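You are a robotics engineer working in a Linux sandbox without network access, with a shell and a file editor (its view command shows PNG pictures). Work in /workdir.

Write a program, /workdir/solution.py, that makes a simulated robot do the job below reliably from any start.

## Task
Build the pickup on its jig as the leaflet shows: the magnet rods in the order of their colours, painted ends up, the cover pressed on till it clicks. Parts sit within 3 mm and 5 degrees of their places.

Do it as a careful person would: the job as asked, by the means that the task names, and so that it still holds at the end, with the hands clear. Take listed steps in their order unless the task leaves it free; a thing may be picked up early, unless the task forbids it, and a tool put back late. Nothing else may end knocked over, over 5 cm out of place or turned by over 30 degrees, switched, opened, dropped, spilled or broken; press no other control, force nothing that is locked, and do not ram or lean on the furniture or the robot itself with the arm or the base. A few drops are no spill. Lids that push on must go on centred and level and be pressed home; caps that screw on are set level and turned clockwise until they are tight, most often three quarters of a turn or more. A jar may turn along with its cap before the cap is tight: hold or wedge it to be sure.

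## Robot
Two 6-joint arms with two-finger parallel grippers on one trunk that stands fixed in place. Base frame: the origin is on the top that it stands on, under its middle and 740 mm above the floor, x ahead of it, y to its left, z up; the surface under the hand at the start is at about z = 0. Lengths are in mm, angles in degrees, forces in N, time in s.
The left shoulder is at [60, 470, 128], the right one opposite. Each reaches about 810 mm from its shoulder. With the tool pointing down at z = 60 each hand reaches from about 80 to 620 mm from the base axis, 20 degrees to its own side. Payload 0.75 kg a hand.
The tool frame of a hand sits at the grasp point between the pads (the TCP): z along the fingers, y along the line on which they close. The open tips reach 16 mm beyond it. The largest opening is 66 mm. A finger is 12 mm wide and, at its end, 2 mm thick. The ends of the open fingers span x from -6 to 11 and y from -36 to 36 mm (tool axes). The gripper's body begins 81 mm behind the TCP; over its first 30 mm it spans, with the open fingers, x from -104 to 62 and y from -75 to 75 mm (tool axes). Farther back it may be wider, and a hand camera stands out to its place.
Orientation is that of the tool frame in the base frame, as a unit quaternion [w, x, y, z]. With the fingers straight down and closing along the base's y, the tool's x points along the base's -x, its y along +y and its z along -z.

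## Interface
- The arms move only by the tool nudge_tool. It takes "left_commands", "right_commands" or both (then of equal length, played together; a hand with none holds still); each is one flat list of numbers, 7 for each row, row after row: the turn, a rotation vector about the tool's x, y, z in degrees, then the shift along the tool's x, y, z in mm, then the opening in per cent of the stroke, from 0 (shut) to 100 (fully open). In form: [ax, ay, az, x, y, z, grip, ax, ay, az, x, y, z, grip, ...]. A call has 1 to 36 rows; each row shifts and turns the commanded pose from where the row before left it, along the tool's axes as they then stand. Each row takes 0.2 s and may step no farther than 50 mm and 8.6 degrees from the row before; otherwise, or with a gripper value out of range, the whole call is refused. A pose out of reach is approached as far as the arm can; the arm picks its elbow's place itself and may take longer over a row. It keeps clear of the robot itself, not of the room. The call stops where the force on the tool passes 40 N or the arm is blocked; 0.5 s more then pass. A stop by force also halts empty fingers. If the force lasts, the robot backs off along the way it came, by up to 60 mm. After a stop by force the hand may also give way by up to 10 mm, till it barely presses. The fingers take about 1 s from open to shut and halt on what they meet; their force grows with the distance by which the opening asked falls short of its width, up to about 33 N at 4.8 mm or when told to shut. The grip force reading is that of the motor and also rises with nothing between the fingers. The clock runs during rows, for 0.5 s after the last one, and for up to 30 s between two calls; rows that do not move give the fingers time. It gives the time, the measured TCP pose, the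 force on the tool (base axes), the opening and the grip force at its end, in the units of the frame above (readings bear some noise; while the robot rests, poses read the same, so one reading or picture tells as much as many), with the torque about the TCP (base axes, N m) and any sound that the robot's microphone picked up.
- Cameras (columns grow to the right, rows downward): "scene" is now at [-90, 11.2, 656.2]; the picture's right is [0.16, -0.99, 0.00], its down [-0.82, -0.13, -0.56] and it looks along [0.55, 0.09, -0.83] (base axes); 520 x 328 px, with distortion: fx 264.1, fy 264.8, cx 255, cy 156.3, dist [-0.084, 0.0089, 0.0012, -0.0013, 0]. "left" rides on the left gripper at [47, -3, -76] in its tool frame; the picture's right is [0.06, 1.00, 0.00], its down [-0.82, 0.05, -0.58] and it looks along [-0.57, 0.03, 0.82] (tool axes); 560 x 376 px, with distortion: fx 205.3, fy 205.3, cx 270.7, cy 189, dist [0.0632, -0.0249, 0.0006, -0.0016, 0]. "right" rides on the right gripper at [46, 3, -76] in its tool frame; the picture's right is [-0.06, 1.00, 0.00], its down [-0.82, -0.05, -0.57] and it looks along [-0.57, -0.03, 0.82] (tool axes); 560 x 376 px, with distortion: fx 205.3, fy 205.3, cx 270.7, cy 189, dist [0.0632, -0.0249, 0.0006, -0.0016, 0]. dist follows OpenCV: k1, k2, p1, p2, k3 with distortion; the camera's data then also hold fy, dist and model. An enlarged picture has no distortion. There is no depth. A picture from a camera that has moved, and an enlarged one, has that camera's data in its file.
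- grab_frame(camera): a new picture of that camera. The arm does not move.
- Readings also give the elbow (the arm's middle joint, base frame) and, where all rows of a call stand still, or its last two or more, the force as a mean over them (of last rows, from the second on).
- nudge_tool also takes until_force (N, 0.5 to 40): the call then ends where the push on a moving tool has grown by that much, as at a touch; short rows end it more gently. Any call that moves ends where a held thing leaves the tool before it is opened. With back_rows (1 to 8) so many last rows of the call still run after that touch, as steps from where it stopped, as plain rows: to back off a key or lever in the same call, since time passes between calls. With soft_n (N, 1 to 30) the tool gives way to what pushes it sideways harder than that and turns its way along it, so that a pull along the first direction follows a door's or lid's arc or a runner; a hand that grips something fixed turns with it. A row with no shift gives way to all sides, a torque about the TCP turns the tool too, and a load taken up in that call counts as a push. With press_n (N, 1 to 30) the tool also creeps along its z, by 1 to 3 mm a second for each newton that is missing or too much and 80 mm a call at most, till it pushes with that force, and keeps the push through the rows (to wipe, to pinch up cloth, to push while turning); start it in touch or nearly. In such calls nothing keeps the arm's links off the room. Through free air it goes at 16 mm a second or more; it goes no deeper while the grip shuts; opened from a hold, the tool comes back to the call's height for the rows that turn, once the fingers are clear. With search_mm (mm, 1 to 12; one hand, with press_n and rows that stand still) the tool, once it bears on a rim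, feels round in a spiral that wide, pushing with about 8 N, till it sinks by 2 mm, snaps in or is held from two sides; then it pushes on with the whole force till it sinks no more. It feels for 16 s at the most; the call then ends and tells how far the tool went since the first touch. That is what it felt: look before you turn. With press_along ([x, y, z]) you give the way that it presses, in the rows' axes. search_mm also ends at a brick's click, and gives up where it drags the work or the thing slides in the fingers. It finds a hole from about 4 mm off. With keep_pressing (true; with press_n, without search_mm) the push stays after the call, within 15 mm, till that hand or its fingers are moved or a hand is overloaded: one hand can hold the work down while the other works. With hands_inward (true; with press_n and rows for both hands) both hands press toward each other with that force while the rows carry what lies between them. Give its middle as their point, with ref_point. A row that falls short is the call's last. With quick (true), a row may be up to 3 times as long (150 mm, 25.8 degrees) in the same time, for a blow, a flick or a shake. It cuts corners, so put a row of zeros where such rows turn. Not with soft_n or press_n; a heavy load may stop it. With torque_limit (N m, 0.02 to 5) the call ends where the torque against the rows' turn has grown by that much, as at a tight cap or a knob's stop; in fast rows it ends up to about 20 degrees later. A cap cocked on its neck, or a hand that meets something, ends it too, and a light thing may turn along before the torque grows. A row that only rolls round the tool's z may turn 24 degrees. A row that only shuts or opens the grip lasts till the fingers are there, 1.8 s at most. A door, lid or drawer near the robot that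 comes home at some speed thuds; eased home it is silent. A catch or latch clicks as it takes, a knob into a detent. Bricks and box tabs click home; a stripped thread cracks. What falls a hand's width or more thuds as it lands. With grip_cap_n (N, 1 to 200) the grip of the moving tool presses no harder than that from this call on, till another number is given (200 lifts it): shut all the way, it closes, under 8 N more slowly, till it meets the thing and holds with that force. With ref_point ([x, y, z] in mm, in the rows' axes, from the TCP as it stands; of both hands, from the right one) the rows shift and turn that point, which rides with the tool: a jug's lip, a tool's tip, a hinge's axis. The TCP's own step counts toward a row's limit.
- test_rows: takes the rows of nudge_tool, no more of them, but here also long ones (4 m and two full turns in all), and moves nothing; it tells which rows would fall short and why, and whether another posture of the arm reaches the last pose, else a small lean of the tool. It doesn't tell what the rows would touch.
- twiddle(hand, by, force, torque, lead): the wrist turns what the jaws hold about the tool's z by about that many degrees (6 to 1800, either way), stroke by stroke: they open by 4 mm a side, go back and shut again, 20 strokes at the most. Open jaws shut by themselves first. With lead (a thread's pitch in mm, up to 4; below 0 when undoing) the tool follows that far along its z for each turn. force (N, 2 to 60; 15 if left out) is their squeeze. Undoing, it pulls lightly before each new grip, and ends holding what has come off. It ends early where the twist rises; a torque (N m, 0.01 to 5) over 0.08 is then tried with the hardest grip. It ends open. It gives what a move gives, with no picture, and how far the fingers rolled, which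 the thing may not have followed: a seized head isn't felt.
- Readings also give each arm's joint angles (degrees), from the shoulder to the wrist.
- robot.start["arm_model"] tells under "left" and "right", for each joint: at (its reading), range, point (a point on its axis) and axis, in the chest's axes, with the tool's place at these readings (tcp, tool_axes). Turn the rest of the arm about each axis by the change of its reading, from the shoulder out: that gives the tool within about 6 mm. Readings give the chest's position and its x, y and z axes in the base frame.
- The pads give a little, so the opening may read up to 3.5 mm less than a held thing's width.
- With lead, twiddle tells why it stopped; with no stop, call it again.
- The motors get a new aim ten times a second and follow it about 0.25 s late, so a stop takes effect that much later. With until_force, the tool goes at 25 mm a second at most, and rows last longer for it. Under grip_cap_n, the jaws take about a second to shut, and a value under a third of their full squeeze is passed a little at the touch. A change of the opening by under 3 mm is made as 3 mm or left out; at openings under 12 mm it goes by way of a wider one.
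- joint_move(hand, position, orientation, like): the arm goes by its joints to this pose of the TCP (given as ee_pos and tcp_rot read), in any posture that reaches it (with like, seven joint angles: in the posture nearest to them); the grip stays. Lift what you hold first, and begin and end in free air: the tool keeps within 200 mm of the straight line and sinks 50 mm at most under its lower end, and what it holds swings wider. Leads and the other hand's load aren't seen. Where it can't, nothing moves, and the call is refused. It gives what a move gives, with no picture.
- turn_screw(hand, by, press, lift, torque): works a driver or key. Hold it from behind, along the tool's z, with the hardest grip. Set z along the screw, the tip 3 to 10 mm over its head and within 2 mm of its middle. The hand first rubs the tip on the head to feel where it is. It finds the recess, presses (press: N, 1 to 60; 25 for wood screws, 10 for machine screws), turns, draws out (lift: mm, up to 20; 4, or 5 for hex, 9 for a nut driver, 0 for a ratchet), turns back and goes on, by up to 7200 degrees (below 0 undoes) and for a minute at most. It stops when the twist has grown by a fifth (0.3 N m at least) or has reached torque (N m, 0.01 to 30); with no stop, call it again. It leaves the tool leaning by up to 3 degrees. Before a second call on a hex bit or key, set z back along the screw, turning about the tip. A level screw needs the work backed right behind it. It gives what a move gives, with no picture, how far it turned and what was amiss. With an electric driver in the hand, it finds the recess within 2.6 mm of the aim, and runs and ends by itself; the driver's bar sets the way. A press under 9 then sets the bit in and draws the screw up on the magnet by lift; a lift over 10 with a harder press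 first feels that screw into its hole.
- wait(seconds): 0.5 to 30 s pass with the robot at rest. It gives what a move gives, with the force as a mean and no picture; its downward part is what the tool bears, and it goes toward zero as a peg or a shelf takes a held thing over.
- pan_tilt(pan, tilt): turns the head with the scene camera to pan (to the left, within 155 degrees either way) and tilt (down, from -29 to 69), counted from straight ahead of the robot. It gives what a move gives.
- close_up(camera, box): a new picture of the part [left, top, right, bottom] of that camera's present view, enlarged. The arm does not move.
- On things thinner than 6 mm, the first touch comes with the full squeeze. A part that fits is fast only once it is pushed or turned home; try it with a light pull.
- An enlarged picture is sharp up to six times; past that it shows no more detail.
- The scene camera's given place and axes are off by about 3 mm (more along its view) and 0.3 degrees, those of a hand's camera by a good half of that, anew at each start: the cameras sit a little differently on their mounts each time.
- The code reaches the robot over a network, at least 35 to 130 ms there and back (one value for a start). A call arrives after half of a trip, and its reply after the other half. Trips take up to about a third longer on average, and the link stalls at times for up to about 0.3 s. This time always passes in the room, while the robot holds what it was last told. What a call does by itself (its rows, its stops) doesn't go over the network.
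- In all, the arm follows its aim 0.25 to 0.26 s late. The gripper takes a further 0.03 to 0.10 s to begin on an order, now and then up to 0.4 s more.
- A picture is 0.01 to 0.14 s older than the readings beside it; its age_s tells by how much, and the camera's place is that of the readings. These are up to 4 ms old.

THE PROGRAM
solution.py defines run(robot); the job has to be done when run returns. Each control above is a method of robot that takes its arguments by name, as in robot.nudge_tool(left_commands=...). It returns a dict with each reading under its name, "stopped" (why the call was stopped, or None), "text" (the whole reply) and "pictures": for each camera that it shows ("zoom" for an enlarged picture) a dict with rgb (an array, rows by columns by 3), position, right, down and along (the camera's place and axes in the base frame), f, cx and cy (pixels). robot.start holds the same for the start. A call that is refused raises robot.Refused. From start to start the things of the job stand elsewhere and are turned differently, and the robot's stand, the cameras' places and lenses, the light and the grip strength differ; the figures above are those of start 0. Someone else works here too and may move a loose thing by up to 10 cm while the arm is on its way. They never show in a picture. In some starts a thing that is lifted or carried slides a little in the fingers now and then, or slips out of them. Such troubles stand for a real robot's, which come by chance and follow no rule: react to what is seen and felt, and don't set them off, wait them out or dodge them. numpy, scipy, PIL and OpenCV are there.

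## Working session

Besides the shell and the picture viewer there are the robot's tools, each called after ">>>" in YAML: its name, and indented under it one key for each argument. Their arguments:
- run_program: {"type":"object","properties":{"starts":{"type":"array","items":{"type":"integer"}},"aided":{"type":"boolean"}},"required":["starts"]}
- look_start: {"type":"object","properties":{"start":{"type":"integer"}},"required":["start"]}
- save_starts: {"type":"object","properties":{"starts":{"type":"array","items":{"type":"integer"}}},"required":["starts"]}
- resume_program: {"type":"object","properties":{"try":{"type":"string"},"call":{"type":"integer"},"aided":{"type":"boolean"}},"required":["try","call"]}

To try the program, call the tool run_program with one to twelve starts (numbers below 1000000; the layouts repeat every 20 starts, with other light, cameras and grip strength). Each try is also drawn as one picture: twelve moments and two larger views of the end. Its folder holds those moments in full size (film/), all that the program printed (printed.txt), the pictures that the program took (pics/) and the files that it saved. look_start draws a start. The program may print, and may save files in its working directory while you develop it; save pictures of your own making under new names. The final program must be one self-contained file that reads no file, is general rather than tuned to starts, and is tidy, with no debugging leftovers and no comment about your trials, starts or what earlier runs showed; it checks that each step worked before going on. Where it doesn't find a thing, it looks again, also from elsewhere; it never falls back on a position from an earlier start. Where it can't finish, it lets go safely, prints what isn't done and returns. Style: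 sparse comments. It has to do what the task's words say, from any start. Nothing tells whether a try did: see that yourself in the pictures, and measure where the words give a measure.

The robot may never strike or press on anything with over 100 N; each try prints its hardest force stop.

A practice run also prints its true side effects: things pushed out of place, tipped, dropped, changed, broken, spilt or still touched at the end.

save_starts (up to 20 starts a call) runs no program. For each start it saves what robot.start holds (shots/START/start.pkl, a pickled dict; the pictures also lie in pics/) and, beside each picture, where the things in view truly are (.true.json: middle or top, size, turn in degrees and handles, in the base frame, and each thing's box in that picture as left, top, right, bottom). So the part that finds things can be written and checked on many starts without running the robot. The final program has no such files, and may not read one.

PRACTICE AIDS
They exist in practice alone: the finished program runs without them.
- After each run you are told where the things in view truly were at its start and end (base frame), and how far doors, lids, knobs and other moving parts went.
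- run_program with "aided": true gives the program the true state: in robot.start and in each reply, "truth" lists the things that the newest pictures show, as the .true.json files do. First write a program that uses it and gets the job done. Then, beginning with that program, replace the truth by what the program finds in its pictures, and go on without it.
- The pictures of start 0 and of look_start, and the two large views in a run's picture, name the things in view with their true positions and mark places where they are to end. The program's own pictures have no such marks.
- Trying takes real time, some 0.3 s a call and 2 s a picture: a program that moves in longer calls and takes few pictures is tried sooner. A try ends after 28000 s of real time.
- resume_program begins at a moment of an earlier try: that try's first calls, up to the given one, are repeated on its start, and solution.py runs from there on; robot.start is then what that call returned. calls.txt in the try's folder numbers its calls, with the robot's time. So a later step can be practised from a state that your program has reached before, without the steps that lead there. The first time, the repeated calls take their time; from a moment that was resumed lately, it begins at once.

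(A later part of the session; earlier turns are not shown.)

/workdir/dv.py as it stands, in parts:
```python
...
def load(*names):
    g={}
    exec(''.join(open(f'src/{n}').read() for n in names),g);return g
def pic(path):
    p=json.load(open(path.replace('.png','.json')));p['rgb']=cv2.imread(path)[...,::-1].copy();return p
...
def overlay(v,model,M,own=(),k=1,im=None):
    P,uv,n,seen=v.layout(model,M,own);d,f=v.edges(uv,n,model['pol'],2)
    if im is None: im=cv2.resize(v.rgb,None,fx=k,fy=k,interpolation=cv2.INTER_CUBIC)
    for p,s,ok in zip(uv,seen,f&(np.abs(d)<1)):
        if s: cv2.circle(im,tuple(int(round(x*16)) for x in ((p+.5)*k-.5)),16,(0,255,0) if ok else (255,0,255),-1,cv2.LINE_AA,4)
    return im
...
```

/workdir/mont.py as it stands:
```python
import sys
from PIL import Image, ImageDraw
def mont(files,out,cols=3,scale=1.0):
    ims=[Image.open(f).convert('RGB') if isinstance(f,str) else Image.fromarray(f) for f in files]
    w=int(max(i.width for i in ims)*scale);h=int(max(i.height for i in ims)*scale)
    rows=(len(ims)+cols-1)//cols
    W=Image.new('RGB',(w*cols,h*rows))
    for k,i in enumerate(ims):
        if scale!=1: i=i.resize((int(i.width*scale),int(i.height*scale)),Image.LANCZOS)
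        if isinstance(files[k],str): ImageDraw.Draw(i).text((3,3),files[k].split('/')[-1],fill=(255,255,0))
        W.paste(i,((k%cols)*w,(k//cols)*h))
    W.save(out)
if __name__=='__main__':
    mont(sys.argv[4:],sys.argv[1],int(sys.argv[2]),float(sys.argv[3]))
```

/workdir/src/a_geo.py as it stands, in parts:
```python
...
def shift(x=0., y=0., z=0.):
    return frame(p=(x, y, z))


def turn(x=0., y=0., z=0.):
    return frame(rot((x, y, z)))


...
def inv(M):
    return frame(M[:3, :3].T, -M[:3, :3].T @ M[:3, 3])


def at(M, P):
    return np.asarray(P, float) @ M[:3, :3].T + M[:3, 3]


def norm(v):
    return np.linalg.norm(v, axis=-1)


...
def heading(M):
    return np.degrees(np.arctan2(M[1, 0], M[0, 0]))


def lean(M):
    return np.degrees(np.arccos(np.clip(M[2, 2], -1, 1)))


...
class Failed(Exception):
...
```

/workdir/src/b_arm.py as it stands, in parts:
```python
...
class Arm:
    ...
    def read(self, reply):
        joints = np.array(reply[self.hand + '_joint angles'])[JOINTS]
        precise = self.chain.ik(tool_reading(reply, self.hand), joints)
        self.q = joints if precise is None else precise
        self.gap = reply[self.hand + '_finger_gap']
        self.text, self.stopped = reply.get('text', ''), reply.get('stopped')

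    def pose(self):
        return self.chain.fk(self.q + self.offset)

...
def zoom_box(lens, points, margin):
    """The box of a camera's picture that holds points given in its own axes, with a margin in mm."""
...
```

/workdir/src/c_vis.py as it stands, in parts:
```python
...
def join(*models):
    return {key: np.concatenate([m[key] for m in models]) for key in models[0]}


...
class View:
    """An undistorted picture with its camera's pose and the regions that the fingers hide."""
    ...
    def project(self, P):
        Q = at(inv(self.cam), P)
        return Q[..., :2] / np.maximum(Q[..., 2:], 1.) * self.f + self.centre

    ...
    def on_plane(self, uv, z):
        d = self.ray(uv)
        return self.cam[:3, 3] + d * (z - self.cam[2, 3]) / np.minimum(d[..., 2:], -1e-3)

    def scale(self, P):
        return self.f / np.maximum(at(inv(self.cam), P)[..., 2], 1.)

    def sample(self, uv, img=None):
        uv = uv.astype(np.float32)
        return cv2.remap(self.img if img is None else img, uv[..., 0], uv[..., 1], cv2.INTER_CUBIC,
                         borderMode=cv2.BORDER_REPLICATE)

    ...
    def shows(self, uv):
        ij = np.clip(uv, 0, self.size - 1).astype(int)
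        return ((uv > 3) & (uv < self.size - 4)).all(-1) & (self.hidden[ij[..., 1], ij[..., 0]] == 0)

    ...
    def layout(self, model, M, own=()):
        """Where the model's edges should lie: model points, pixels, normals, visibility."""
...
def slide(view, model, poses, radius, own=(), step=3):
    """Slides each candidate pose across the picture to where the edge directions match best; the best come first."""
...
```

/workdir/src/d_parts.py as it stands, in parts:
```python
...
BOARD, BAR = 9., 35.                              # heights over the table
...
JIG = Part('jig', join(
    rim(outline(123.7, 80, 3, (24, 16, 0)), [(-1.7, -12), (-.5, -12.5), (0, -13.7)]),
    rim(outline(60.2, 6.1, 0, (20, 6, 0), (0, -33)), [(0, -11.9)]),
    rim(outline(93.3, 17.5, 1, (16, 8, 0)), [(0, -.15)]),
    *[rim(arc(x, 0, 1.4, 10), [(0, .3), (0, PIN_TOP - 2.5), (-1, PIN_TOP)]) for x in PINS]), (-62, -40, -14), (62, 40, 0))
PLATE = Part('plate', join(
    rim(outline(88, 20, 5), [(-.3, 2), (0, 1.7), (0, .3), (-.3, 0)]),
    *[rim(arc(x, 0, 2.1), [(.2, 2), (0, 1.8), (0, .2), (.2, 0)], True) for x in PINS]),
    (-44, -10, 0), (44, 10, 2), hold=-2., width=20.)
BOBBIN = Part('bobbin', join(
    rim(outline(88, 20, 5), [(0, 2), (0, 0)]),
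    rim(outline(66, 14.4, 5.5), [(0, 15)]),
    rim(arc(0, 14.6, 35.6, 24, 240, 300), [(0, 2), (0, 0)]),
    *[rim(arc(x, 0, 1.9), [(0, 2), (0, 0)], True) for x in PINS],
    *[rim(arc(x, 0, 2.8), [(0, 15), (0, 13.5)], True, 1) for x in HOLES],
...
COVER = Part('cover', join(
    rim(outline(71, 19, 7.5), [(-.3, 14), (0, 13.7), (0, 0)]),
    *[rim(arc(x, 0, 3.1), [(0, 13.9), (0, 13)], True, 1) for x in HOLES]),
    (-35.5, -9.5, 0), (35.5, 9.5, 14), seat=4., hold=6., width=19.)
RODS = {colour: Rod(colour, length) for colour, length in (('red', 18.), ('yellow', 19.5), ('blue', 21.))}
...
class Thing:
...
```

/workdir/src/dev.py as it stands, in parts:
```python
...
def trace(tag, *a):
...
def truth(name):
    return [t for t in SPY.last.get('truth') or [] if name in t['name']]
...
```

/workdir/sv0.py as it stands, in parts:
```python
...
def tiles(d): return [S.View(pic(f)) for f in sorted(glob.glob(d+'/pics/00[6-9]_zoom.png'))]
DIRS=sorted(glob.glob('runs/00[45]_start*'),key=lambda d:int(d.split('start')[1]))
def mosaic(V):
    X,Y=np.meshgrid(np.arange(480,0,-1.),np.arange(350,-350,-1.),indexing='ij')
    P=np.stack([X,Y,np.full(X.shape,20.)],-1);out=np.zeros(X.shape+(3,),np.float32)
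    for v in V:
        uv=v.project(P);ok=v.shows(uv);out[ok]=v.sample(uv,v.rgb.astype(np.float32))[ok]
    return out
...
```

```bash
cd /workdir && cat src/x_aided.py src/dev.py dv.py sv0.py
```

```text
def aided_survey(self):
    self.robot.pan_tilt(pan=0, tilt=56)
    self.robot.grab_frame(camera='scene')
    T = self.robot.last['truth']
    rng = np.random.default_rng(int(self.robot.t * 10))
    err = shift(*rng.normal(size=2) * 2.5)
    self.loose = []
    for t in T:
        M = shift(*t['centre'][:2], t['foot_top_z'][0]) @ turn(z=t['yaw'])
        if 'jig' in t['name']:
            if self.jig is None: self.jig = err @ shift(z=BAR - M[2, 3]) @ M
            J = M
    for t in T:
        M = shift(*t['centre'][:2], t['foot_top_z'][0]) @ turn(z=t['yaw'])
        part = {'short': RODS['red'], 'medium': RODS['yellow'], 'long': RODS['blue']}.get(t['name'].split()[0]) or \
               {'plate': PLATE, 'bobbin': BOBBIN, 'cover': COVER}.get(t['name'].split()[-1].replace('baseplate', 'plate'))
        if part is None: continue
        if part is BOBBIN: M = M @ shift(y=5.5)
        if 33 < M[2, 3] < 42 and np.abs(at(inv(J), M[:3, 3])[:2] / [30, 4]).max() < 1: continue
        if t['tilt'] > 3: say('TILTED', t)
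        self.loose.append(Thing(part, err @ M @ turn(z=rng.normal() * 2)))
    say('SURVEY', [(t.part.name, *t.pose[:3, 3].round().tolist()) for t in self.loose])
Job.survey = aided_survey

# ---------------------------------------------------------------- dev only
import pickle, traceback, os
np.set_printoptions(precision=2, suppress=True, linewidth=200)
LOG = []
class Spy:
    def __init__(s, robot):
        s.r, s.start, s.Refused, s.n, s.t = robot, robot.start, robot.Refused, 0, 0.
        s.last = robot.start
    def __getattr__(s, name):
        f = getattr(s.r, name)
        def g(**k):
            s.n += 1
            r = f(**k)
            s.t = r.get('time_s', s.t); s.last = r
            LOG.append(dict(kind='call', n=s.n, name=name, args=k, reply={a: b for a, b in r.items() if a != 'pictures'}))
            extra = [l for l in r.get('text', '').split('\n') if l and not l.startswith(('left_', 'right_', 'chest', 'head', 'time_s', 'left joints', 'right joints'))]
            if (extra and name not in ('close_up', 'grab_frame')) or r.get('stopped'): say('   !!', name, r.get('stopped'), ' | '.join(extra)[:400])
            return r
        return g
SPY = OUT = None
def say(*a):
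    print('[%d %.0fs]' % (SPY.n, SPY.t), *[round(float(x), 2) if isinstance(x, (float, np.floating)) else x for x in a], file=OUT, flush=True)
def note(tag, **k):
    LOG.append(dict(kind=tag, n=SPY.n, **k))
def snap(tag, v, *items):
    im = v.rgb.copy()
    for model, M, own in items:
        P, uv, n, seen = v.layout(model, M, own); d, f = v.edges(uv, n, model['pol'], 2)
        for p, s, ok in zip(uv, seen, f & (np.abs(d) < 1)):
            if s: cv2.circle(im, tuple(int(round(x * 16)) for x in p), 14, (0, 255, 0) if ok else (255, 0, 255), -1, cv2.LINE_AA, 4)
    cv2.imwrite('o%04d_%s.jpg' % (SPY.n, tag), im[..., ::-1], [cv2.IMWRITE_JPEG_QUALITY, 88])
    note('view', name=tag, cam=v.cam, tool=getattr(v, 'tool', None), poses=[i[1] for i in items], blocks=v.blocks)
def trace(tag, *a):
    if a and isinstance(a[0], View):
        v, part, M, F, q = a
        say(tag, part.name, untwist(inv(M) @ F), q)
        snap(tag + '_' + part.name.split()[0], v, (part.edges, F, part.own))
        LOG[-1].update(prior=M, part=part.name, gap=SPY.last.get(('left' if v.tool[1, 3] > 0 else 'right') + '_finger_gap'), hidden=np.packbits(v.hidden))
    else:
        say(tag, *a)
        if tag in ('PINS', 'PECK', 'SEARCH', 'COVER', 'PRESS', 'FAILED', 'PLAN'): print(tag, *[round(float(x), 1) if isinstance(x, (float, np.floating)) else np.round(x, 1) if isinstance(x, np.ndarray) else x for x in a], file=BRIEF, flush=True)
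def truth(name):
    return [t for t in SPY.last.get('truth') or [] if name in t['name']]
_run = run
def run(robot):
    global SPY, OUT, BRIEF
    BRIEF = open('brief.txt', 'w')
    OUT = open('say.txt', 'w')
    SPY = Spy(robot)
    try:
        _run(SPY)
    except Exception:
        say(traceback.format_exc()); print(traceback.format_exc()[-300:])
    finally:
        pickle.dump(LOG, open('log.pkl', 'wb'))
import pickle,json,glob,sys
import numpy as np, cv2
np.set_printoptions(precision=2,suppress=True,linewidth=200)
def load(*names):
    g={}
    exec(''.join(open(f'src/{n}').read() for n in names),g);return g
def pic(path):
    p=json.load(open(path.replace('.png','.json')));p['rgb']=cv2.imread(path)[...,::-1].copy();return p
def qR(q):
    from scipy.spatial.transform import Rotation as Rot
    return Rot.from_quat([q[1],q[2],q[3],q[0]]).as_matrix()
def overlay(v,model,M,own=(),k=1,im=None):
    P,uv,n,seen=v.layout(model,M,own);d,f=v.edges(uv,n,model['pol'],2)
    if im is None: im=cv2.resize(v.rgb,None,fx=k,fy=k,interpolation=cv2.INTER_CUBIC)
    for p,s,ok in zip(uv,seen,f&(np.abs(d)<1)):
        if s: cv2.circle(im,tuple(int(round(x*16)) for x in ((p+.5)*k-.5)),16,(0,255,0) if ok else (255,0,255),-1,cv2.LINE_AA,4)
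    return im
from mont import mont
def run_data(d):
    """log entries and a map from my call number to picture file"""
    L=pickle.load(open(d+'/log.pkl','rb'))
    files=sorted((f for f in glob.glob(d+'/pics/*.png') if '/000_' not in f),key=lambda f:int(f.split('/')[-1].split('_')[0]))
    ns=[e['n'] for e in L if e['kind']=='call' and e['name'] in('close_up','grab_frame')]
    return L,dict(zip(ns,files))
from dv import *
import solution as S
def tiles(d): return [S.View(pic(f)) for f in sorted(glob.glob(d+'/pics/00[6-9]_zoom.png'))]
DIRS=sorted(glob.glob('runs/00[45]_start*'),key=lambda d:int(d.split('start')[1]))
def mosaic(V):
    X,Y=np.meshgrid(np.arange(480,0,-1.),np.arange(350,-350,-1.),indexing='ij')
    P=np.stack([X,Y,np.full(X.shape,20.)],-1);out=np.zeros(X.shape+(3,),np.float32)
    for v in V:
        uv=v.project(P);ok=v.shows(uv);out[ok]=v.sample(uv,v.rgb.astype(np.float32))[ok]
    return out
if __name__=='__main__':
  st={}
  for d in DIRS:
    V=tiles(d);T=json.load(open(d+'/truth.json'));m=mosaic(V)
    px=m[m.min(2)>8];mean=np.exp(np.log(px).mean(0));st.setdefault('mean',[]).append(np.r_[mean,0,0,0][:3])
    m=m/mean*[145,122,96];eye=V[0].cam[:3,3]
    hsv=cv2.cvtColor(cv2.GaussianBlur(m.astype(np.float32),(0,0),.7),cv2.COLOR_RGB2HSV)
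    def ij(P):
        P=np.array(P,float);Q=eye+(P-eye)*(20-eye[2])/(P[2]-eye[2]);return int(round(480-Q[0])),int(round(350-Q[1]))
    def add(n,P,best=0):
        i,j=ij(P)
        if best:
            w=hsv[i-7:i+8,j-7:j+8].reshape(-1,3);w=w[S.paint(cv2.cvtColor(w[None],cv2.COLOR_HSV2RGB),n)[0]];
            st.setdefault(n+'_area',[]).append([len(w)]*3)
            if len(w)==0: return
            x=w[np.argsort(-w[:,1]*w[:,2])[:8]].copy();x[:,0]=(x[:,0]+60)%360-60;x=x.mean(0)
        else: x=np.median(hsv[max(i-1,0):i+2,j-1:j+2].reshape(-1,3),0)
        st.setdefault(n,[]).append(x)
    for t in T:
        c=t['centre'];top=t['foot_top_z'][1];n=t['name'];M=S.shift(*c)@S.turn(z=t['yaw'])
        if 'rod' in n: add(dict(s='red',m='yellow',l='blue')[n[0]],[*c[:2],top-1],1)
        if 'plate' in n: add('plate',[*c[:2],top])
        if 'jig' in n:
            add('jig',[c[0]+28,c[1],23]);add('stripe',[c[0]-33,c[1],23]);add('bar',[*c[:2],35]);add('rack',[c[0]+25,c[1]-145,16]);add('board',[c[0]+60,c[1]+100,9]);add('table',[c[0]-130,c[1]+150,0]);add('table2',[c[0]+100,320,0])
        if 'cover' in n: add('coverish',[*c[:2],top]);i,j=ij([*c[:2],top]);w=hsv[i-12:i+12,j-12:j+12].reshape(-1,3);st.setdefault('cover',[]).append(np.median(w[np.argsort(-w[:,2])[:100]],0))
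        if 'bobbin' in n: add('bobbin',[*c[:2],top])
  for k,v in st.items(): v=np.array(v);print(k,len(v),np.nanmin(v,0),np.nanmedian(v,0),np.nanmax(v,0))
```

```bash
cd /workdir && cat > /tmp/m1.py <<'E'
import sys; sys.path.insert(0,'/workdir')
from sv0 import *
ims=[]
for k in (0,7):
    V=tiles(DIRS[k]); m=mosaic(V); ims.append(m.astype(np.uint8))
    print(DIRS[k],[ (v.size, round(v.f)) for v in V])
cv2.imwrite('/tmp/a.png',cv2.resize(np.vstack(ims),None,fx=1.3,fy=1.3)[...,::-1])
E
python3 /tmp/m1.py; ls runs/004_start0 runs/004_start0/pics; cat runs/004_start0/truth.json | head -c 1500; cat runs/004_start0/calls.txt | head -20
```

```text
runs/004_start0 [(array([520, 327]), 729), (array([520, 327]), 726), (array([520, 327]), 742), (array([520, 327]), 740)]
runs/004_start7 [(array([520, 327]), 684), (array([520, 327]), 680), (array([520, 327]), 696), (array([520, 327]), 693)]
runs/004_start0:
calls.txt
film
film.png
pics
printed.txt
solution.py
truth.json

runs/004_start0/pics:
000_left.json
000_left.png
000_right.json
000_right.png
000_scene.json
000_scene.png
003_scene.json
003_scene.png
004_zoom.json
004_zoom.png
005_zoom.json
005_zoom.png
006_zoom.json
006_zoom.png
007_zoom.json
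007_zoom.png
008_zoom.json
008_zoom.png
009_zoom.json
009_zoom.png
[{"name": "copper base plate", "centre": [230.0, 210.0, 19.0], "size": [88.0, 20.0, 2.0], "yaw": -90.0, "tilt": 0, "foot_top_z": [18.0, 20.0]}, {"name": "wound bobbin", "centre": [309.0, 248.0, 17.0], "size": [88.0, 30.0, 15.0], "yaw": 111.0, "tilt": 0, "foot_top_z": [9.0, 24.0]}, {"name": "medium magnet rod", "centre": [216.0, 93.0, 19.0], "size": [5.0, 5.0, 20.0], "yaw": 142.0, "tilt": 0, "foot_top_z": [9.0, 29.0]}, {"name": "long magnet rod", "centre": [240.0, -176.0, 20.0], "size": [5.0, 5.0, 21.0], "yaw": -90.0, "tilt": 0, "foot_top_z": [9.0, 30.0]}, {"name": "long magnet rod", "centre": [300.0, -80.0, 20.0], "size": [5.0, 5.0, 21.0], "yaw": -90.0, "tilt": 0, "foot_top_z": [9.0, 30.0]}, {"name": "short magnet rod", "centre": [195.0, 75.0, 18.0], "size": [5.0, 5.0, 18.0], "yaw": 113.0, "tilt": 0, "foot_top_z": [9.0, 27.0]}, {"name": "medium magnet rod", "centre": [269.0, -249.0, 10.0], "size": [5.0, 5.0, 20.0], "yaw": -146.0, "tilt": 0, "foot_top_z": [0.0, 20.0]}, {"name": "white pickup cover", "centre": [413.0, 196.0, 16.0], "size": [71.0, 19.0, 14.0], "yaw": 135.0, "tilt": 0, "foot_top_z": [9.0, 23.0]}, {"name": "pickup jig", "centre": [275.0, 40.0, 26.0], "size": [124.0, 80.0, 34.0], "yaw": -90.0, "tilt": 0, "foot_top_z": [9.0, 43.0]}, {"name": "brown parts board", "centre": [295.0, 40.0, 9.0], "size": [560.0, 260.0, 18.0], "yaw": -90.0, "tilt": 0, "foot_top_z": [0.0, 18.0]}, {"name": "pickup leaflet", "centre": [560.0, 40.0, 133.0], "size": [420.0, 193.0, 265.0], "yaw1 2.6 s nudge_tool
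2 3.8 s pan_tilt
3 3.9 s grab_frame
4 4.0 s close_up
5 4.2 s close_up
6 4.3 s close_up
7 4.4 s close_up
8 4.5 s close_up
9 4.6 s close_up
```

View /tmp/a.png

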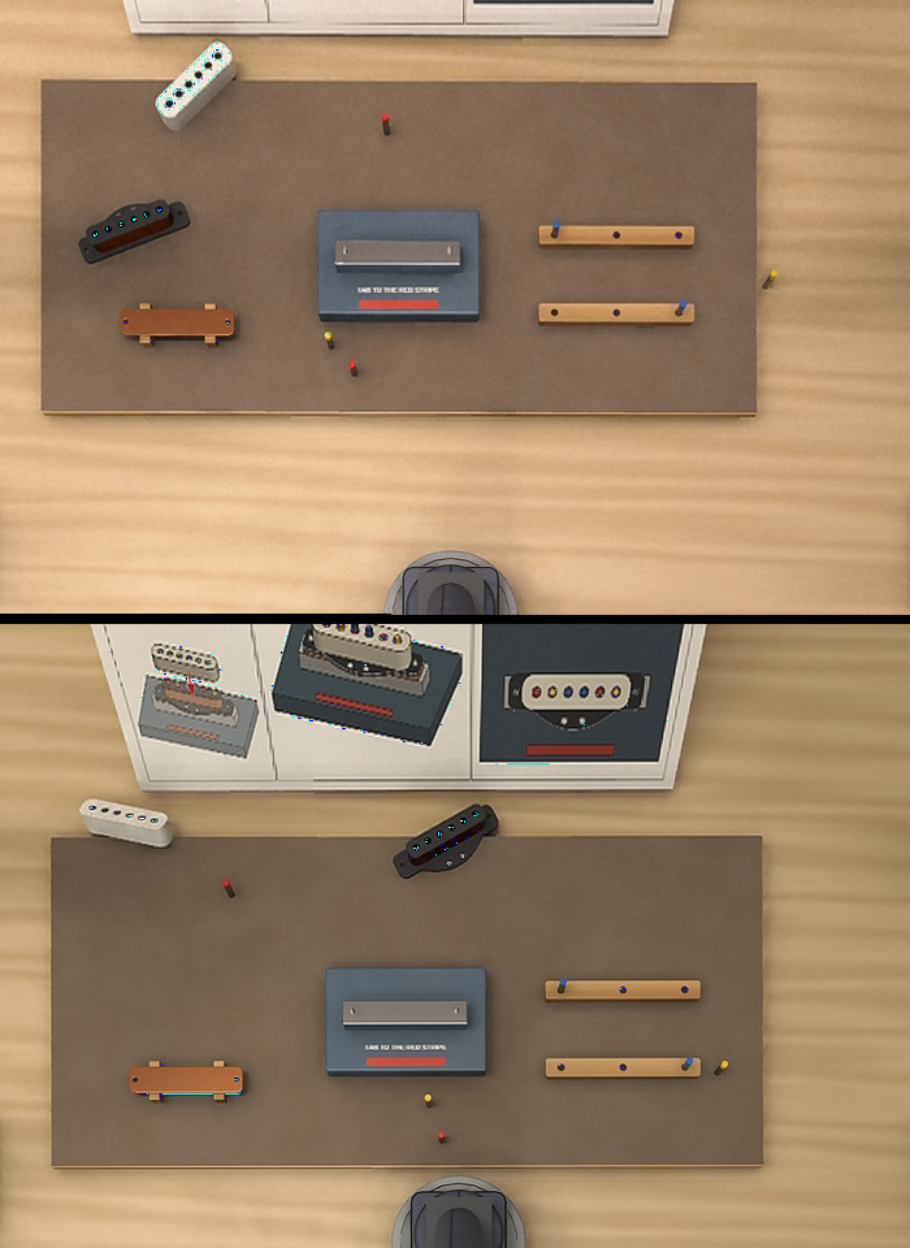

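```bash
cd /workdir && python3 mont.py /tmp/a.png 2 1.3 runs/004_start0/pics/003_scene.png runs/004_start0/pics/004_zoom.png runs/004_start0/pics/005_zoom.png runs/004_start7/pics/003_scene.png; cat runs/004_start0/solution.py | tail -30; cat runs/004_start0/pics/005_zoom.json
```

```text
    def note(r):
        t=r.get('truth')
        if isinstance(t,dict): t=t['things']
        for a in t or []: T[(a['name'],tuple(a['centre']))]=a
    note(s)
    cmds={}
    for h,sg in (('left',1),('right',-1)):
        d=np.array([200,sg*360,280])-np.array(s[h+'_ee_pos'])
        q=s[h+'_tcp_rot']; R=Rot.from_quat([q[1],q[2],q[3],q[0]]).as_matrix()
        d=R.T@d/10
        cmds[h+'_commands']=[0,0,0,*map(float,d),100]*10
    r=robot.nudge_tool(**cmds)
    r=robot.pan_tilt(pan=0,tilt=56)
    r=robot.grab_frame(camera='scene'); note(r)
    p=r['pictures']['scene']
    def proj(P):
        d=np.array(P)-p['position']
        z=d@p['along']
        return p['cx']+p['f']*(d@p['right'])/z, p['cy']+p['f']*(d@p['down'])/z
    def cu(P,w):
        u,v=proj(P)
        v=max(v,w*0.63)
        r=robot.close_up(camera='scene',box=[u-w,v-w*0.63,u+w,v+w*0.63]); note(r)
    lf=[a for a in T.values() if 'leaflet' in a['name']][0]['centre']
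    cu([lf[0]-20,lf[1],120],90)
    cu([lf[0]-60,lf[1]-125,70],43)
    for x in (150,340):
        for y in (170,-170):
            cu([x,y,10],90)
    json.dump(list(T.values()),open('truth.json','w'))
{"position": [-89.1, 0.1, 656.2], "right": [0.0011, -1.0, 0.0], "down": [-0.83, -0.0009, -0.5578], "along": [0.5578, 0.0006, -0.83], "f": 1564.8, "cx": 92.2, "cy": 477.5, "age_s": 0.018}
```

View /tmp/a.png

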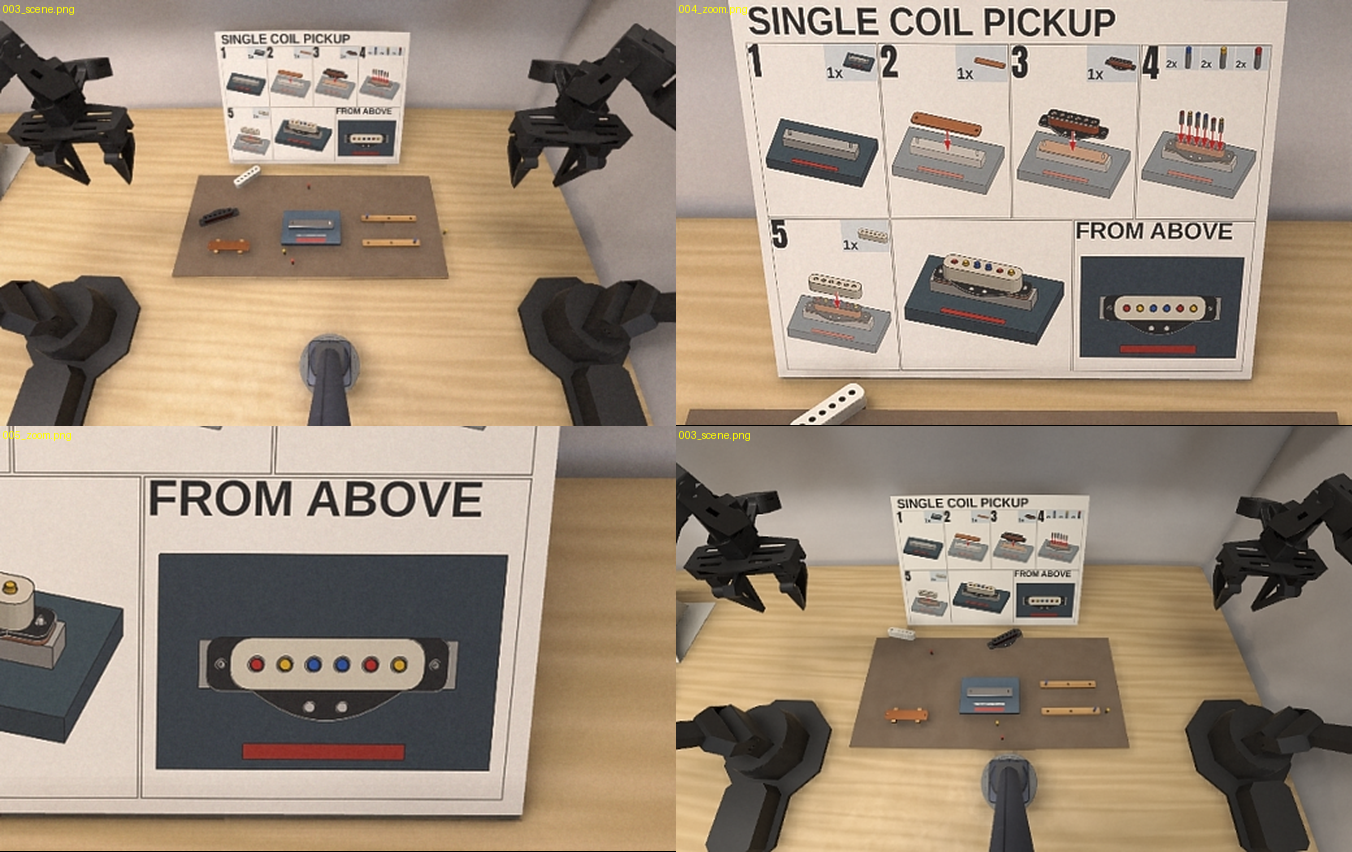

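```bash
cd /workdir && cat > src/e_find.py <<'E'


# ---------------------------------------------------------------- finding things

def hsv(rgb):
    return np.moveaxis(cv2.cvtColor(np.asarray(rgb, np.float32), cv2.COLOR_RGB2HSV), -1, 0)


def tinted(rgb, middle, spread, least):
    hue, saturation, value = hsv(rgb)
    return (np.abs((hue - middle + 180) % 360 - 180) < spread) & (saturation > least) & (value > 12)


def paint(rgb, colour, slack=0.):
    """Which pixels have a rod's colour."""
    middle, spread, least = dict(red=(0, 14, .5), yellow=(52, 13, .55), blue=(220, 22, .5))[colour]
    return tinted(rgb, middle, spread, least - slack)


def blobs(mask, close=1, trim=1):
    """The pixels (column, row) of each patch of a mask, the largest first."""
    mask = mask.astype(np.uint8)
    for operation, size in ((cv2.MORPH_CLOSE, close), (cv2.MORPH_OPEN, trim)):
        mask = cv2.morphologyEx(mask, operation, cv2.getStructuringElement(cv2.MORPH_ELLIPSE, (size, size)))
    count, labels = cv2.connectedComponents(mask)
    rows, columns = np.nonzero(labels)
    pixels, labels = np.c_[columns, rows].astype(float), labels[rows, columns]
    return sorted((pixels[labels == k] for k in range(1, count)), key=len, reverse=True)


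def colour_row(rgb):
    """The colours of six dots in an even row from left to right, and the row's middle; or None."""
    dots = [(b.mean(0), colour) for colour in RODS for b in blobs(paint(rgb, colour, .1))
            if 3 < len(b) and np.ptp(b, axis=0).max() < min(24, 2 + 2 * np.ptp(b, axis=0).min())]
    places, rows = np.array([dot[0] for dot in dots]), []
    for a, b in itertools.permutations(places, 2):
        if b[0] - a[0] > max(30, 8 * abs(b[1] - a[1])):
            misses = norm(np.linspace(a, b, 6)[:, None] - places) / norm(b - a)
            colours = [dots[k][1] for k in misses.argmin(1)]
            if misses.min(1).max() < .025 and all(colours.count(colour) == 2 for colour in RODS):
                rows.append((norm(b - a), colours, (a + b) / 2))
    return max(rows, key=lambda row: row[0])[1:] if rows else None


class Survey:
    """The table as the head's camera sees it, laid out as a plan with one pixel a millimetre."""
    FAR, HEIGHT = 530, 20.

    def __init__(self, robot, tilt=56, half_width=350):
        robot.pan_tilt(pan=0, tilt=tilt)
        self.robot, self.lens = robot, robot.grab_frame(camera='scene')['pictures']['scene']
        self.cam, self.half_width = View(self.lens).cam, half_width
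        x, y = np.meshgrid(self.FAR - np.arange(self.FAR + 30.), half_width - np.arange(2. * half_width), indexing='ij')
        grid = np.stack([x, y, np.full(x.shape, self.HEIGHT)], -1)
        plan = np.zeros(grid.shape, np.float32)
        for rows, columns in itertools.product(*(np.array_split(np.arange(n), 3) for n in x.shape)):
            tile = np.ix_(rows, columns)
            view = self.look(grid[tile][[0, 0, -1, -1], [0, -1, 0, -1]], 8)
            plan[tile] = view.sample(view.project(grid[tile]))
        self.gain = WOOD / np.exp(np.log(np.maximum(plan[(x < 400) & (x > 0) & (np.abs(y) < 350)], 8)).mean(0))
        self.plan = np.maximum(plan * self.gain, 0).astype(np.float32)
        self.ground = cv2.medianBlur(np.clip(self.plan, 0, 255).astype(np.uint8), 41)
        _, saturation, value = hsv(self.plan)
        self.white = (saturation < .25) & (value > 165)
        paper = self.white.sum(1) > 300
        if not paper.any():
            raise Failed('the leaflet is not to be seen')
        foot = np.nonzero(paper)[0].max()
        self.leaflet = self.place([np.nonzero(self.white[foot - 2])[0].mean(), foot], 0)
        self.free = (x < x[foot, 0] - 3) & (np.hypot(np.maximum(x - 8, 0), y) > 60)

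    def look(self, points, margin):
        box = zoom_box(self.lens, at(inv(self.cam), points), margin)
        return View(self.robot.close_up(camera='scene', box=box)['pictures']['zoom'])

    def place(self, pixel, z):
        """The point at that height which a pixel of the plan shows."""
        eye, point = self.cam[:3, 3], np.array([self.FAR - pixel[1], self.half_width - pixel[0], self.HEIGHT])
        return eye + (point - eye) * (z - eye[2]) / (self.HEIGHT - eye[2])

    def floor(self, pixel):
        """The height of what lies under a pixel: the table, the board or the jig."""
        red, _, blue = self.ground[int(pixel[1]), int(pixel[0])]
        return BAR - 12 if blue > red else 0. if red > 165 else BOARD

    def order(self):
        """The colours of the rods, as the leaflet's view from above gives them."""
        for y in (-125, 0, 125):
            row = colour_row(self.look(self.leaflet + [[x, y, 1.38 * x] for x in (0, 85)], 30).img * self.gain)
            if row:
                return row[0]
        raise Failed('the leaflet can\'t be read')

    def fit(self, part, pixels, z, turns=(0,), tilts=((0, 0),)):
        """The best of some poses of a part whose middle shows in those pixels, and its quality."""
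        (u, v), size, angle = cv2.minAreaRect(pixels.astype(np.float32))
        middle, angle = (part.low + part.high) / 2, -90 - angle + 90 * (size[1] > size[0])
        poses = [shift(*self.place((u, v), z + middle[2] - part.low[2])) @ turn(z=angle + a) @ turn(x=b) @ turn(y=c) @ shift(*-middle)
                 for a in turns for b, c in tilts]
        view = self.look(at(poses[0], part.corners), 12)
        starts = slide(view, part.edges, poses, 8 * view.scale(poses[0][:3, 3]), part.own, 1)[:6]
        sigma = (5, 5, .3, 6, 6, 6) if len(tilts) > 1 else (5, 5, .3, .1, .1, 6)
        M, quality = max((fit(view, part.edges, start, sigma, part.own, (4, 3, 2, 2, 2)) for start in starts), key=lambda pair: pair[1])
        trace('survey', view, part, poses[0], M, quality)
        return M, quality

    def jig(self):
        for pixels in blobs(tinted(self.plan, 215, 40, .04) & self.free, 25, 15)[:1]:
            M, quality = self.fit(JIG, pixels, BAR - 14, (0, 180))
            if quality > .4:
                return M
        raise Failed('the jig is not to be seen')

    def parts(self, part):
        mask = {PLATE: tinted(self.plan, 21, 6, .57) & (hsv(self.plan)[2] > 85), BOBBIN: hsv(self.plan)[2] < 66, COVER: self.white}[part]
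        found = []
        for pixels in [b for b in blobs(mask & self.free, 7, 7) if 450 < len(b) < 4500][:3]:
            z, turns = self.floor(pixels.mean(0)) + 9 * (part is PLATE), (0, 180) if part is BOBBIN else (0,)
            found.append(self.fit(part, pixels, z, turns))
            if found[-1][1] < .7:
                M, quality = self.fit(part, pixels, z + 2, turns, list(itertools.product(range(-45, 46, 15), (-15, 0, 15))))
                found.append((M, quality - .08))
        return [Thing(part, M) for M, quality in sorted(found, key=lambda pair: -pair[1])[:1] if quality > .3]

    def rods(self, rod):
        found = []
        for pixels in blobs(paint(self.plan, rod.colour, .15 * (rod.colour == 'blue')) & self.free):
            if 7 < len(pixels) < 90 and np.ptp(pixels, axis=0).max() < 13:
                middle = pixels.mean(0)
                foot = middle + (self.place(middle, self.HEIGHT + 20) - self.place(middle, self.HEIGHT))[1::-1] * -1
                z = self.floor(np.clip(foot, 0, np.array(self.free.shape[::-1]) - 1))
                found.append(Thing(rod, shift(*self.place(middle, z + rod.length - 1.5)[:2], z)))
        return found


def find_cap(view, rod, M, radius):
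    """The pose of the standing rod of that colour that is nearest to M, or None."""
    cap = at(M, [0, 0, rod.length - 1.7])
    caps = [b for b in blobs(paint(view.img, rod.colour) & (view.hidden == 0), 1, 3) if 8 < len(b) / view.scale(cap) ** 2 < 50]
    places = [p for p in (view.on_plane(b.mean(0), cap[2]) - cap for b in caps) if norm(p) < radius + 3]
    return shift(*min(places, key=norm)) @ M if places else None


def find_foot(view, rod, M):
    """Turns a held rod's pose about its cap till the foot's edge fits too."""
    def contrast(pose):
        _, uv, n, _ = view.layout(rod.foot, pose)
        return norm((view.sample((uv + n)[None]) - view.sample((uv - n)[None]))[0].mean(0))

    top = shift(z=rod.length - 1)
    angles = np.arange(-8, 8.1, .2)
    poses = [M @ top @ turn(y=a) @ inv(top) for a in angles]
    scores = np.array([contrast(pose) for pose in poses]) * np.exp(-.5 * (angles / 8) ** 2)
    trace('foot', angles[scores.argmax()], scores.max(), np.median(scores))
    return poses[scores.argmax()] if scores.max() > 5 else M
E
sed -i 's/^HOLES = .*/&\nWOOD = np.array([145., 122., 96.])                # mean colour of the table and the board in neutral light/' src/d_parts.py
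cat > sv1.py <<'E'
from dv import *
import time
G=load('a_geo.py','b_arm.py','c_vis.py','d_parts.py','e_find.py')
class NS: pass
S=NS();S.__dict__.update(G)
DIRS=sorted(glob.glob('runs/00[45]_start*'),key=lambda d:int(d.split('start')[1]))
TR=[]
G['trace']=lambda *a:TR.append(a)
class Fake:
    """renders close-ups out of the saved ones"""
    def __init__(s,d):
        s.scene=pic(d+'/pics/003_scene.png');s.V=[S.View(s.scene)]+[S.View(pic(f)) for f in sorted(glob.glob(d+'/pics/00[4-9]_zoom.png'),key=lambda f:json.load(open(f[:-3]+'json'))['f'])]
    def pan_tilt(s,**k): pass
    def grab_frame(s,**k): return dict(pictures=dict(scene=s.scene))
    def close_up(s,camera,box):
        p=s.scene;k=520/(box[2]-box[0]);f=p['f']*k;c=(np.array([p['cx'],p['cy']])-box[:2])*k
        u,v=np.meshgrid(np.arange(520.),np.arange(327.));d=np.stack([(u-c[0])/f,(v-c[1])/f],-1)
        out=np.zeros((327,520,3),np.float32)
        for w in s.V:
            uv=d*w.f+w.centre;ok=w.shows(uv);out[ok]=w.sample(uv,w.rgb.astype(np.float32))[ok]
        return dict(pictures=dict(zoom=dict(p,rgb=np.clip(out,0,255).astype(np.uint8),f=f,cx=c[0],cy=c[1],dist=None)))
if __name__=='__main__':
  ims=[]
  for d in ([DIRS[int(a)] for a in sys.argv[1:]] or DIRS):
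    t0=time.time();T=json.load(open(d+'/truth.json'));TR.clear()
    s=S.Survey(Fake(d));out=[d[9:],''.join(c[0] for c in s.order())]
    J=s.jig();tj=[t for t in T if 'jig' in t['name']][0];e0=J[:2,3]-tj['centre'][:2]
    out+=['leaf',(s.leaflet-J[:3,3])[:2].round(),'jig',e0.round(),round(J[2,3]),round(S.heading(J)+90,1),round(TR[-1][-1],2)]
    for part in (S.PLATE,S.BOBBIN,S.COVER):
        t=[t for t in T if part.name in t['name']][0];n=len(TR)
        f=s.parts(part)
        if not f: out+=['\n   MISSING',part.name];continue
        M=f[0].pose;c=S.at(M,(part.low+part.high)/2);da=(S.heading(M)-t['yaw']+180)%360-180
        if part is not S.BOBBIN: da=(da+90)%180-90
        out+=['|',part.name[0],(c-t['centre']-np.r_[e0,0]).round(),round(da),round(S.lean(M)),t['tilt'],[round(a[-1],2) for a in TR[n:]]]
    for rod in S.RODS.values():
        ts=[t for t in T if t['name'].startswith(dict(red='short',yellow='medium',blue='long')[rod.colour])]
        f=s.rods(rod);out+=[rod.colour[0]+str(len(f))+'/'+str(len(ts))]
        for x in f:
            e=min((x.pose[:3,3]-np.r_[t['centre'][:2]+e0,t['foot_top_z'][0]] for t in ts),key=S.norm)
            if S.norm(e)>3.5: out+=[e.round(),x.pose[:3,3].round()]
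    print(*out,round(time.time()-t0,1))
E
python3 sv1.py
```

```text
Traceback (most recent call last):
  File "/workdir/sv1.py", line 27, in <module>
    J=s.jig();tj=[t for t in T if 'jig' in t['name']][0];e0=J[:2,3]-tj['centre'][:2]
  File "<string>", line 725, in jig
Failed: the jig is not to be seen
```

```bash
cd /workdir && cat > /tmp/t.py <<'E'
import sys; sys.path.insert(0,'/workdir')
from sv1 import *
s=S.Survey(Fake(DIRS[0]))
try: s.jig()
except Exception as e: print(e)
m=S.tinted(s.plan,215,40,.04)&s.free
print([len(b) for b in S.blobs(m,25,15)], s.leaflet)
ims=[np.clip(s.plan,0,255).astype(np.uint8),np.dstack([m*255]*3).astype(np.uint8)]
for a in TR:
    print(a[3],a[4],a[5]); ims.append(overlay(a[1],a[2].edges,a[4]))
H=max(i.shape[0] for i in ims)
cv2.imwrite('/tmp/a.png',np.hstack([np.pad(i,((0,H-i.shape[0]),(0,0),(0,0))) for i in ims])[...,::-1])
E
python3 /tmp/t.py
```

```text
the jig is not to be seen
[10346] [472.1   44.86   0.  ]
[[  0.     1.     0.   271.41]
 [ -1.     0.     0.    42.95]
 [  0.     0.     1.    35.  ]
 [  0.     0.     0.     1.  ]] [[ -0.01   1.     0.   275.83]
 [ -1.    -0.01   0.    43.28]
 [  0.    -0.     1.    37.98]
 [  0.     0.     0.     1.  ]] 0.395
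```

View /tmp/a.png

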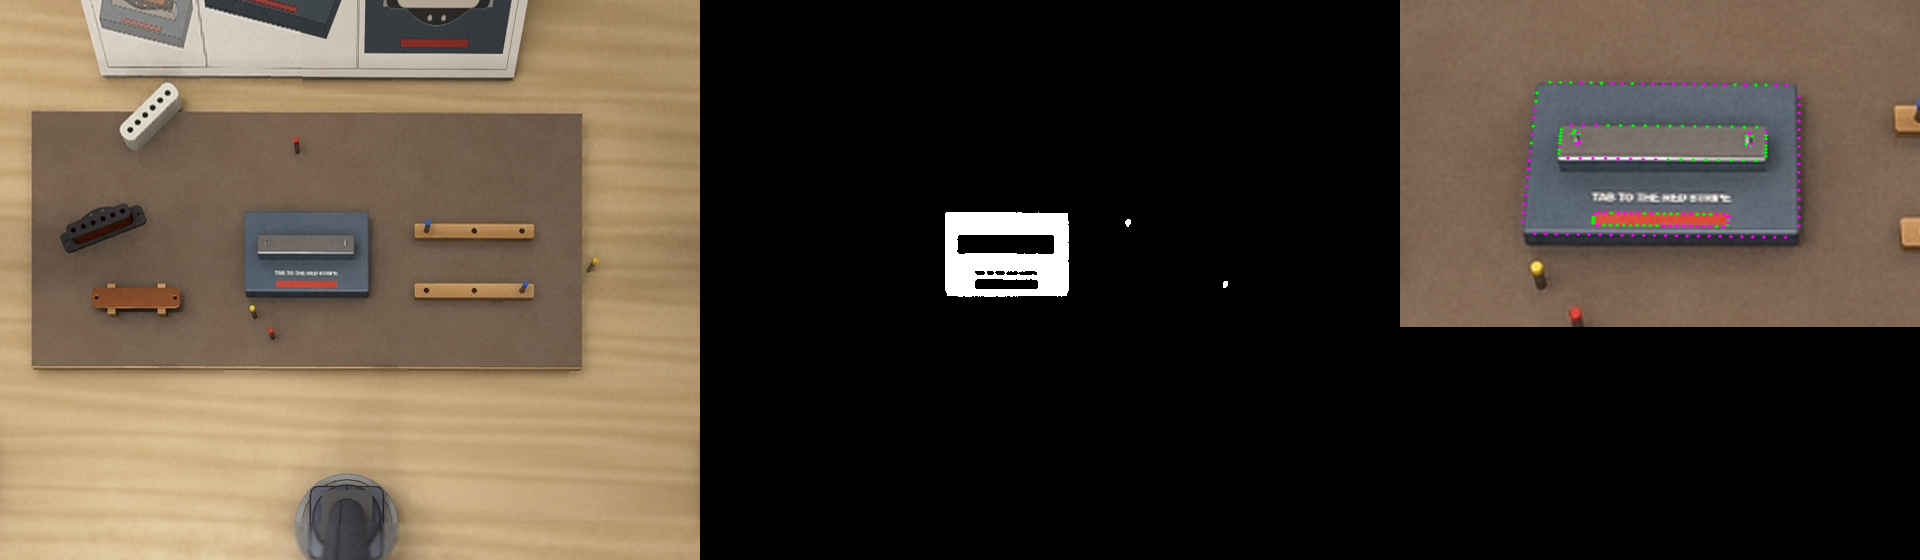

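```bash
cd /workdir && python3 - <<'E'
s=open('src/e_find.py').read()
s=s.replace("""        sigma = (5, 5, .3, 6, 6, 6) if len(tilts) > 1 else (5, 5, .3, .1, .1, 6)
""","""        sigma = (6, 6, 6, 6, 6, 6) if len(tilts) > 1 else (6, 6, 6, .1, .1, 6)
""")
s=s.replace("""        trace('survey', view, part, poses[0], M, quality)
        return M, quality
""","""        trace('survey', view, part, poses[0], M, quality)
        middle, height = at(M, middle), at(poses[0], middle)[2]
        return shift(*view.on_plane(view.project(middle), height) - middle) @ M, quality
""")
open('src/e_find.py','w').write(s)
E
python3 sv1.py
```

```text
start0 rybbry leaf [195.   1.] jig [2. 3.] 35 -0.2 0.5 | p [-0.  1.  2.] 0 3 0 [np.float64(0.62), np.float64(0.79)] | b [ 1.  2. -0.] 0 0 0 [np.float64(0.64), np.float64(0.69)] | c [ 9.  4. -9.] -1 0 0 [np.float64(0.7)] r5/2 [ 87. 192.   0.] [285. 270.   9.] [106. 140.   0.] [303. 219.   9.] [ 97. 162.   0.] [294. 240.   9.] y2/2 [-6.  4.  9.] [ 265. -242.    9.] b2/2 2.2
start1 rybbry leaf [199. -31.] jig [-4. -0.] 35 0.3 0.42 | p [-1.  1.  0.] 0 0 0 [np.float64(0.56), np.float64(0.62)] | b [-0.  0. -0.] 0 0 0 [np.float64(0.62), np.float64(0.61)] | c [-1. -0.  2.] 0 2 0 [np.float64(0.58), np.float64(0.77)] r3/2 [ 26. 132.   0.] [275.  93.   9.] y2/2 b2/2 2.1
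start2 rybbry leaf [180.  37.] jig [-2. -3.] 35 0.1 0.48 | p [-1. -1.  0.] 0 0 0 [np.float64(0.62), np.float64(0.6)] | b [-1. -1. -0.] 1 0 0 [np.float64(0.67), np.float64(0.67)] | c [1. 1. 0.] 0 0 0 [np.float64(0.83)] r5/2 [-125.   74.    0.] [278. 207.   9.] [-120.  101.    0.] [284. 234.   9.] [-125.   86.    0.] [279. 220.   9.] y2/2 b2/2 1.7
start3 rybbry leaf [190.  62.] jig [3. 2.] 35 -0.2 0.5 | p [1. 1. 0.] -1 0 0 [np.float64(0.54), np.float64(0.6)] | b [ 2.  0. -0.] -1 0 0 [np.float64(0.62), np.float64(0.65)] | c [ 2. -0.  0.] 0 0 0 [np.float64(0.75)] r3/2 [ 62. 354.   0.] [245. 226.   9.] y2/2 b2/2 1.9Traceback (most recent call last):
  File "/workdir/sv1.py", line 27, in <module>
    J=s.jig();tj=[t for t in T if 'jig' in t['name']][0];e0=J[:2,3]-tj['centre'][:2]
  File "<string>", line 726, in jig
Failed: the jig is not to be seen
```

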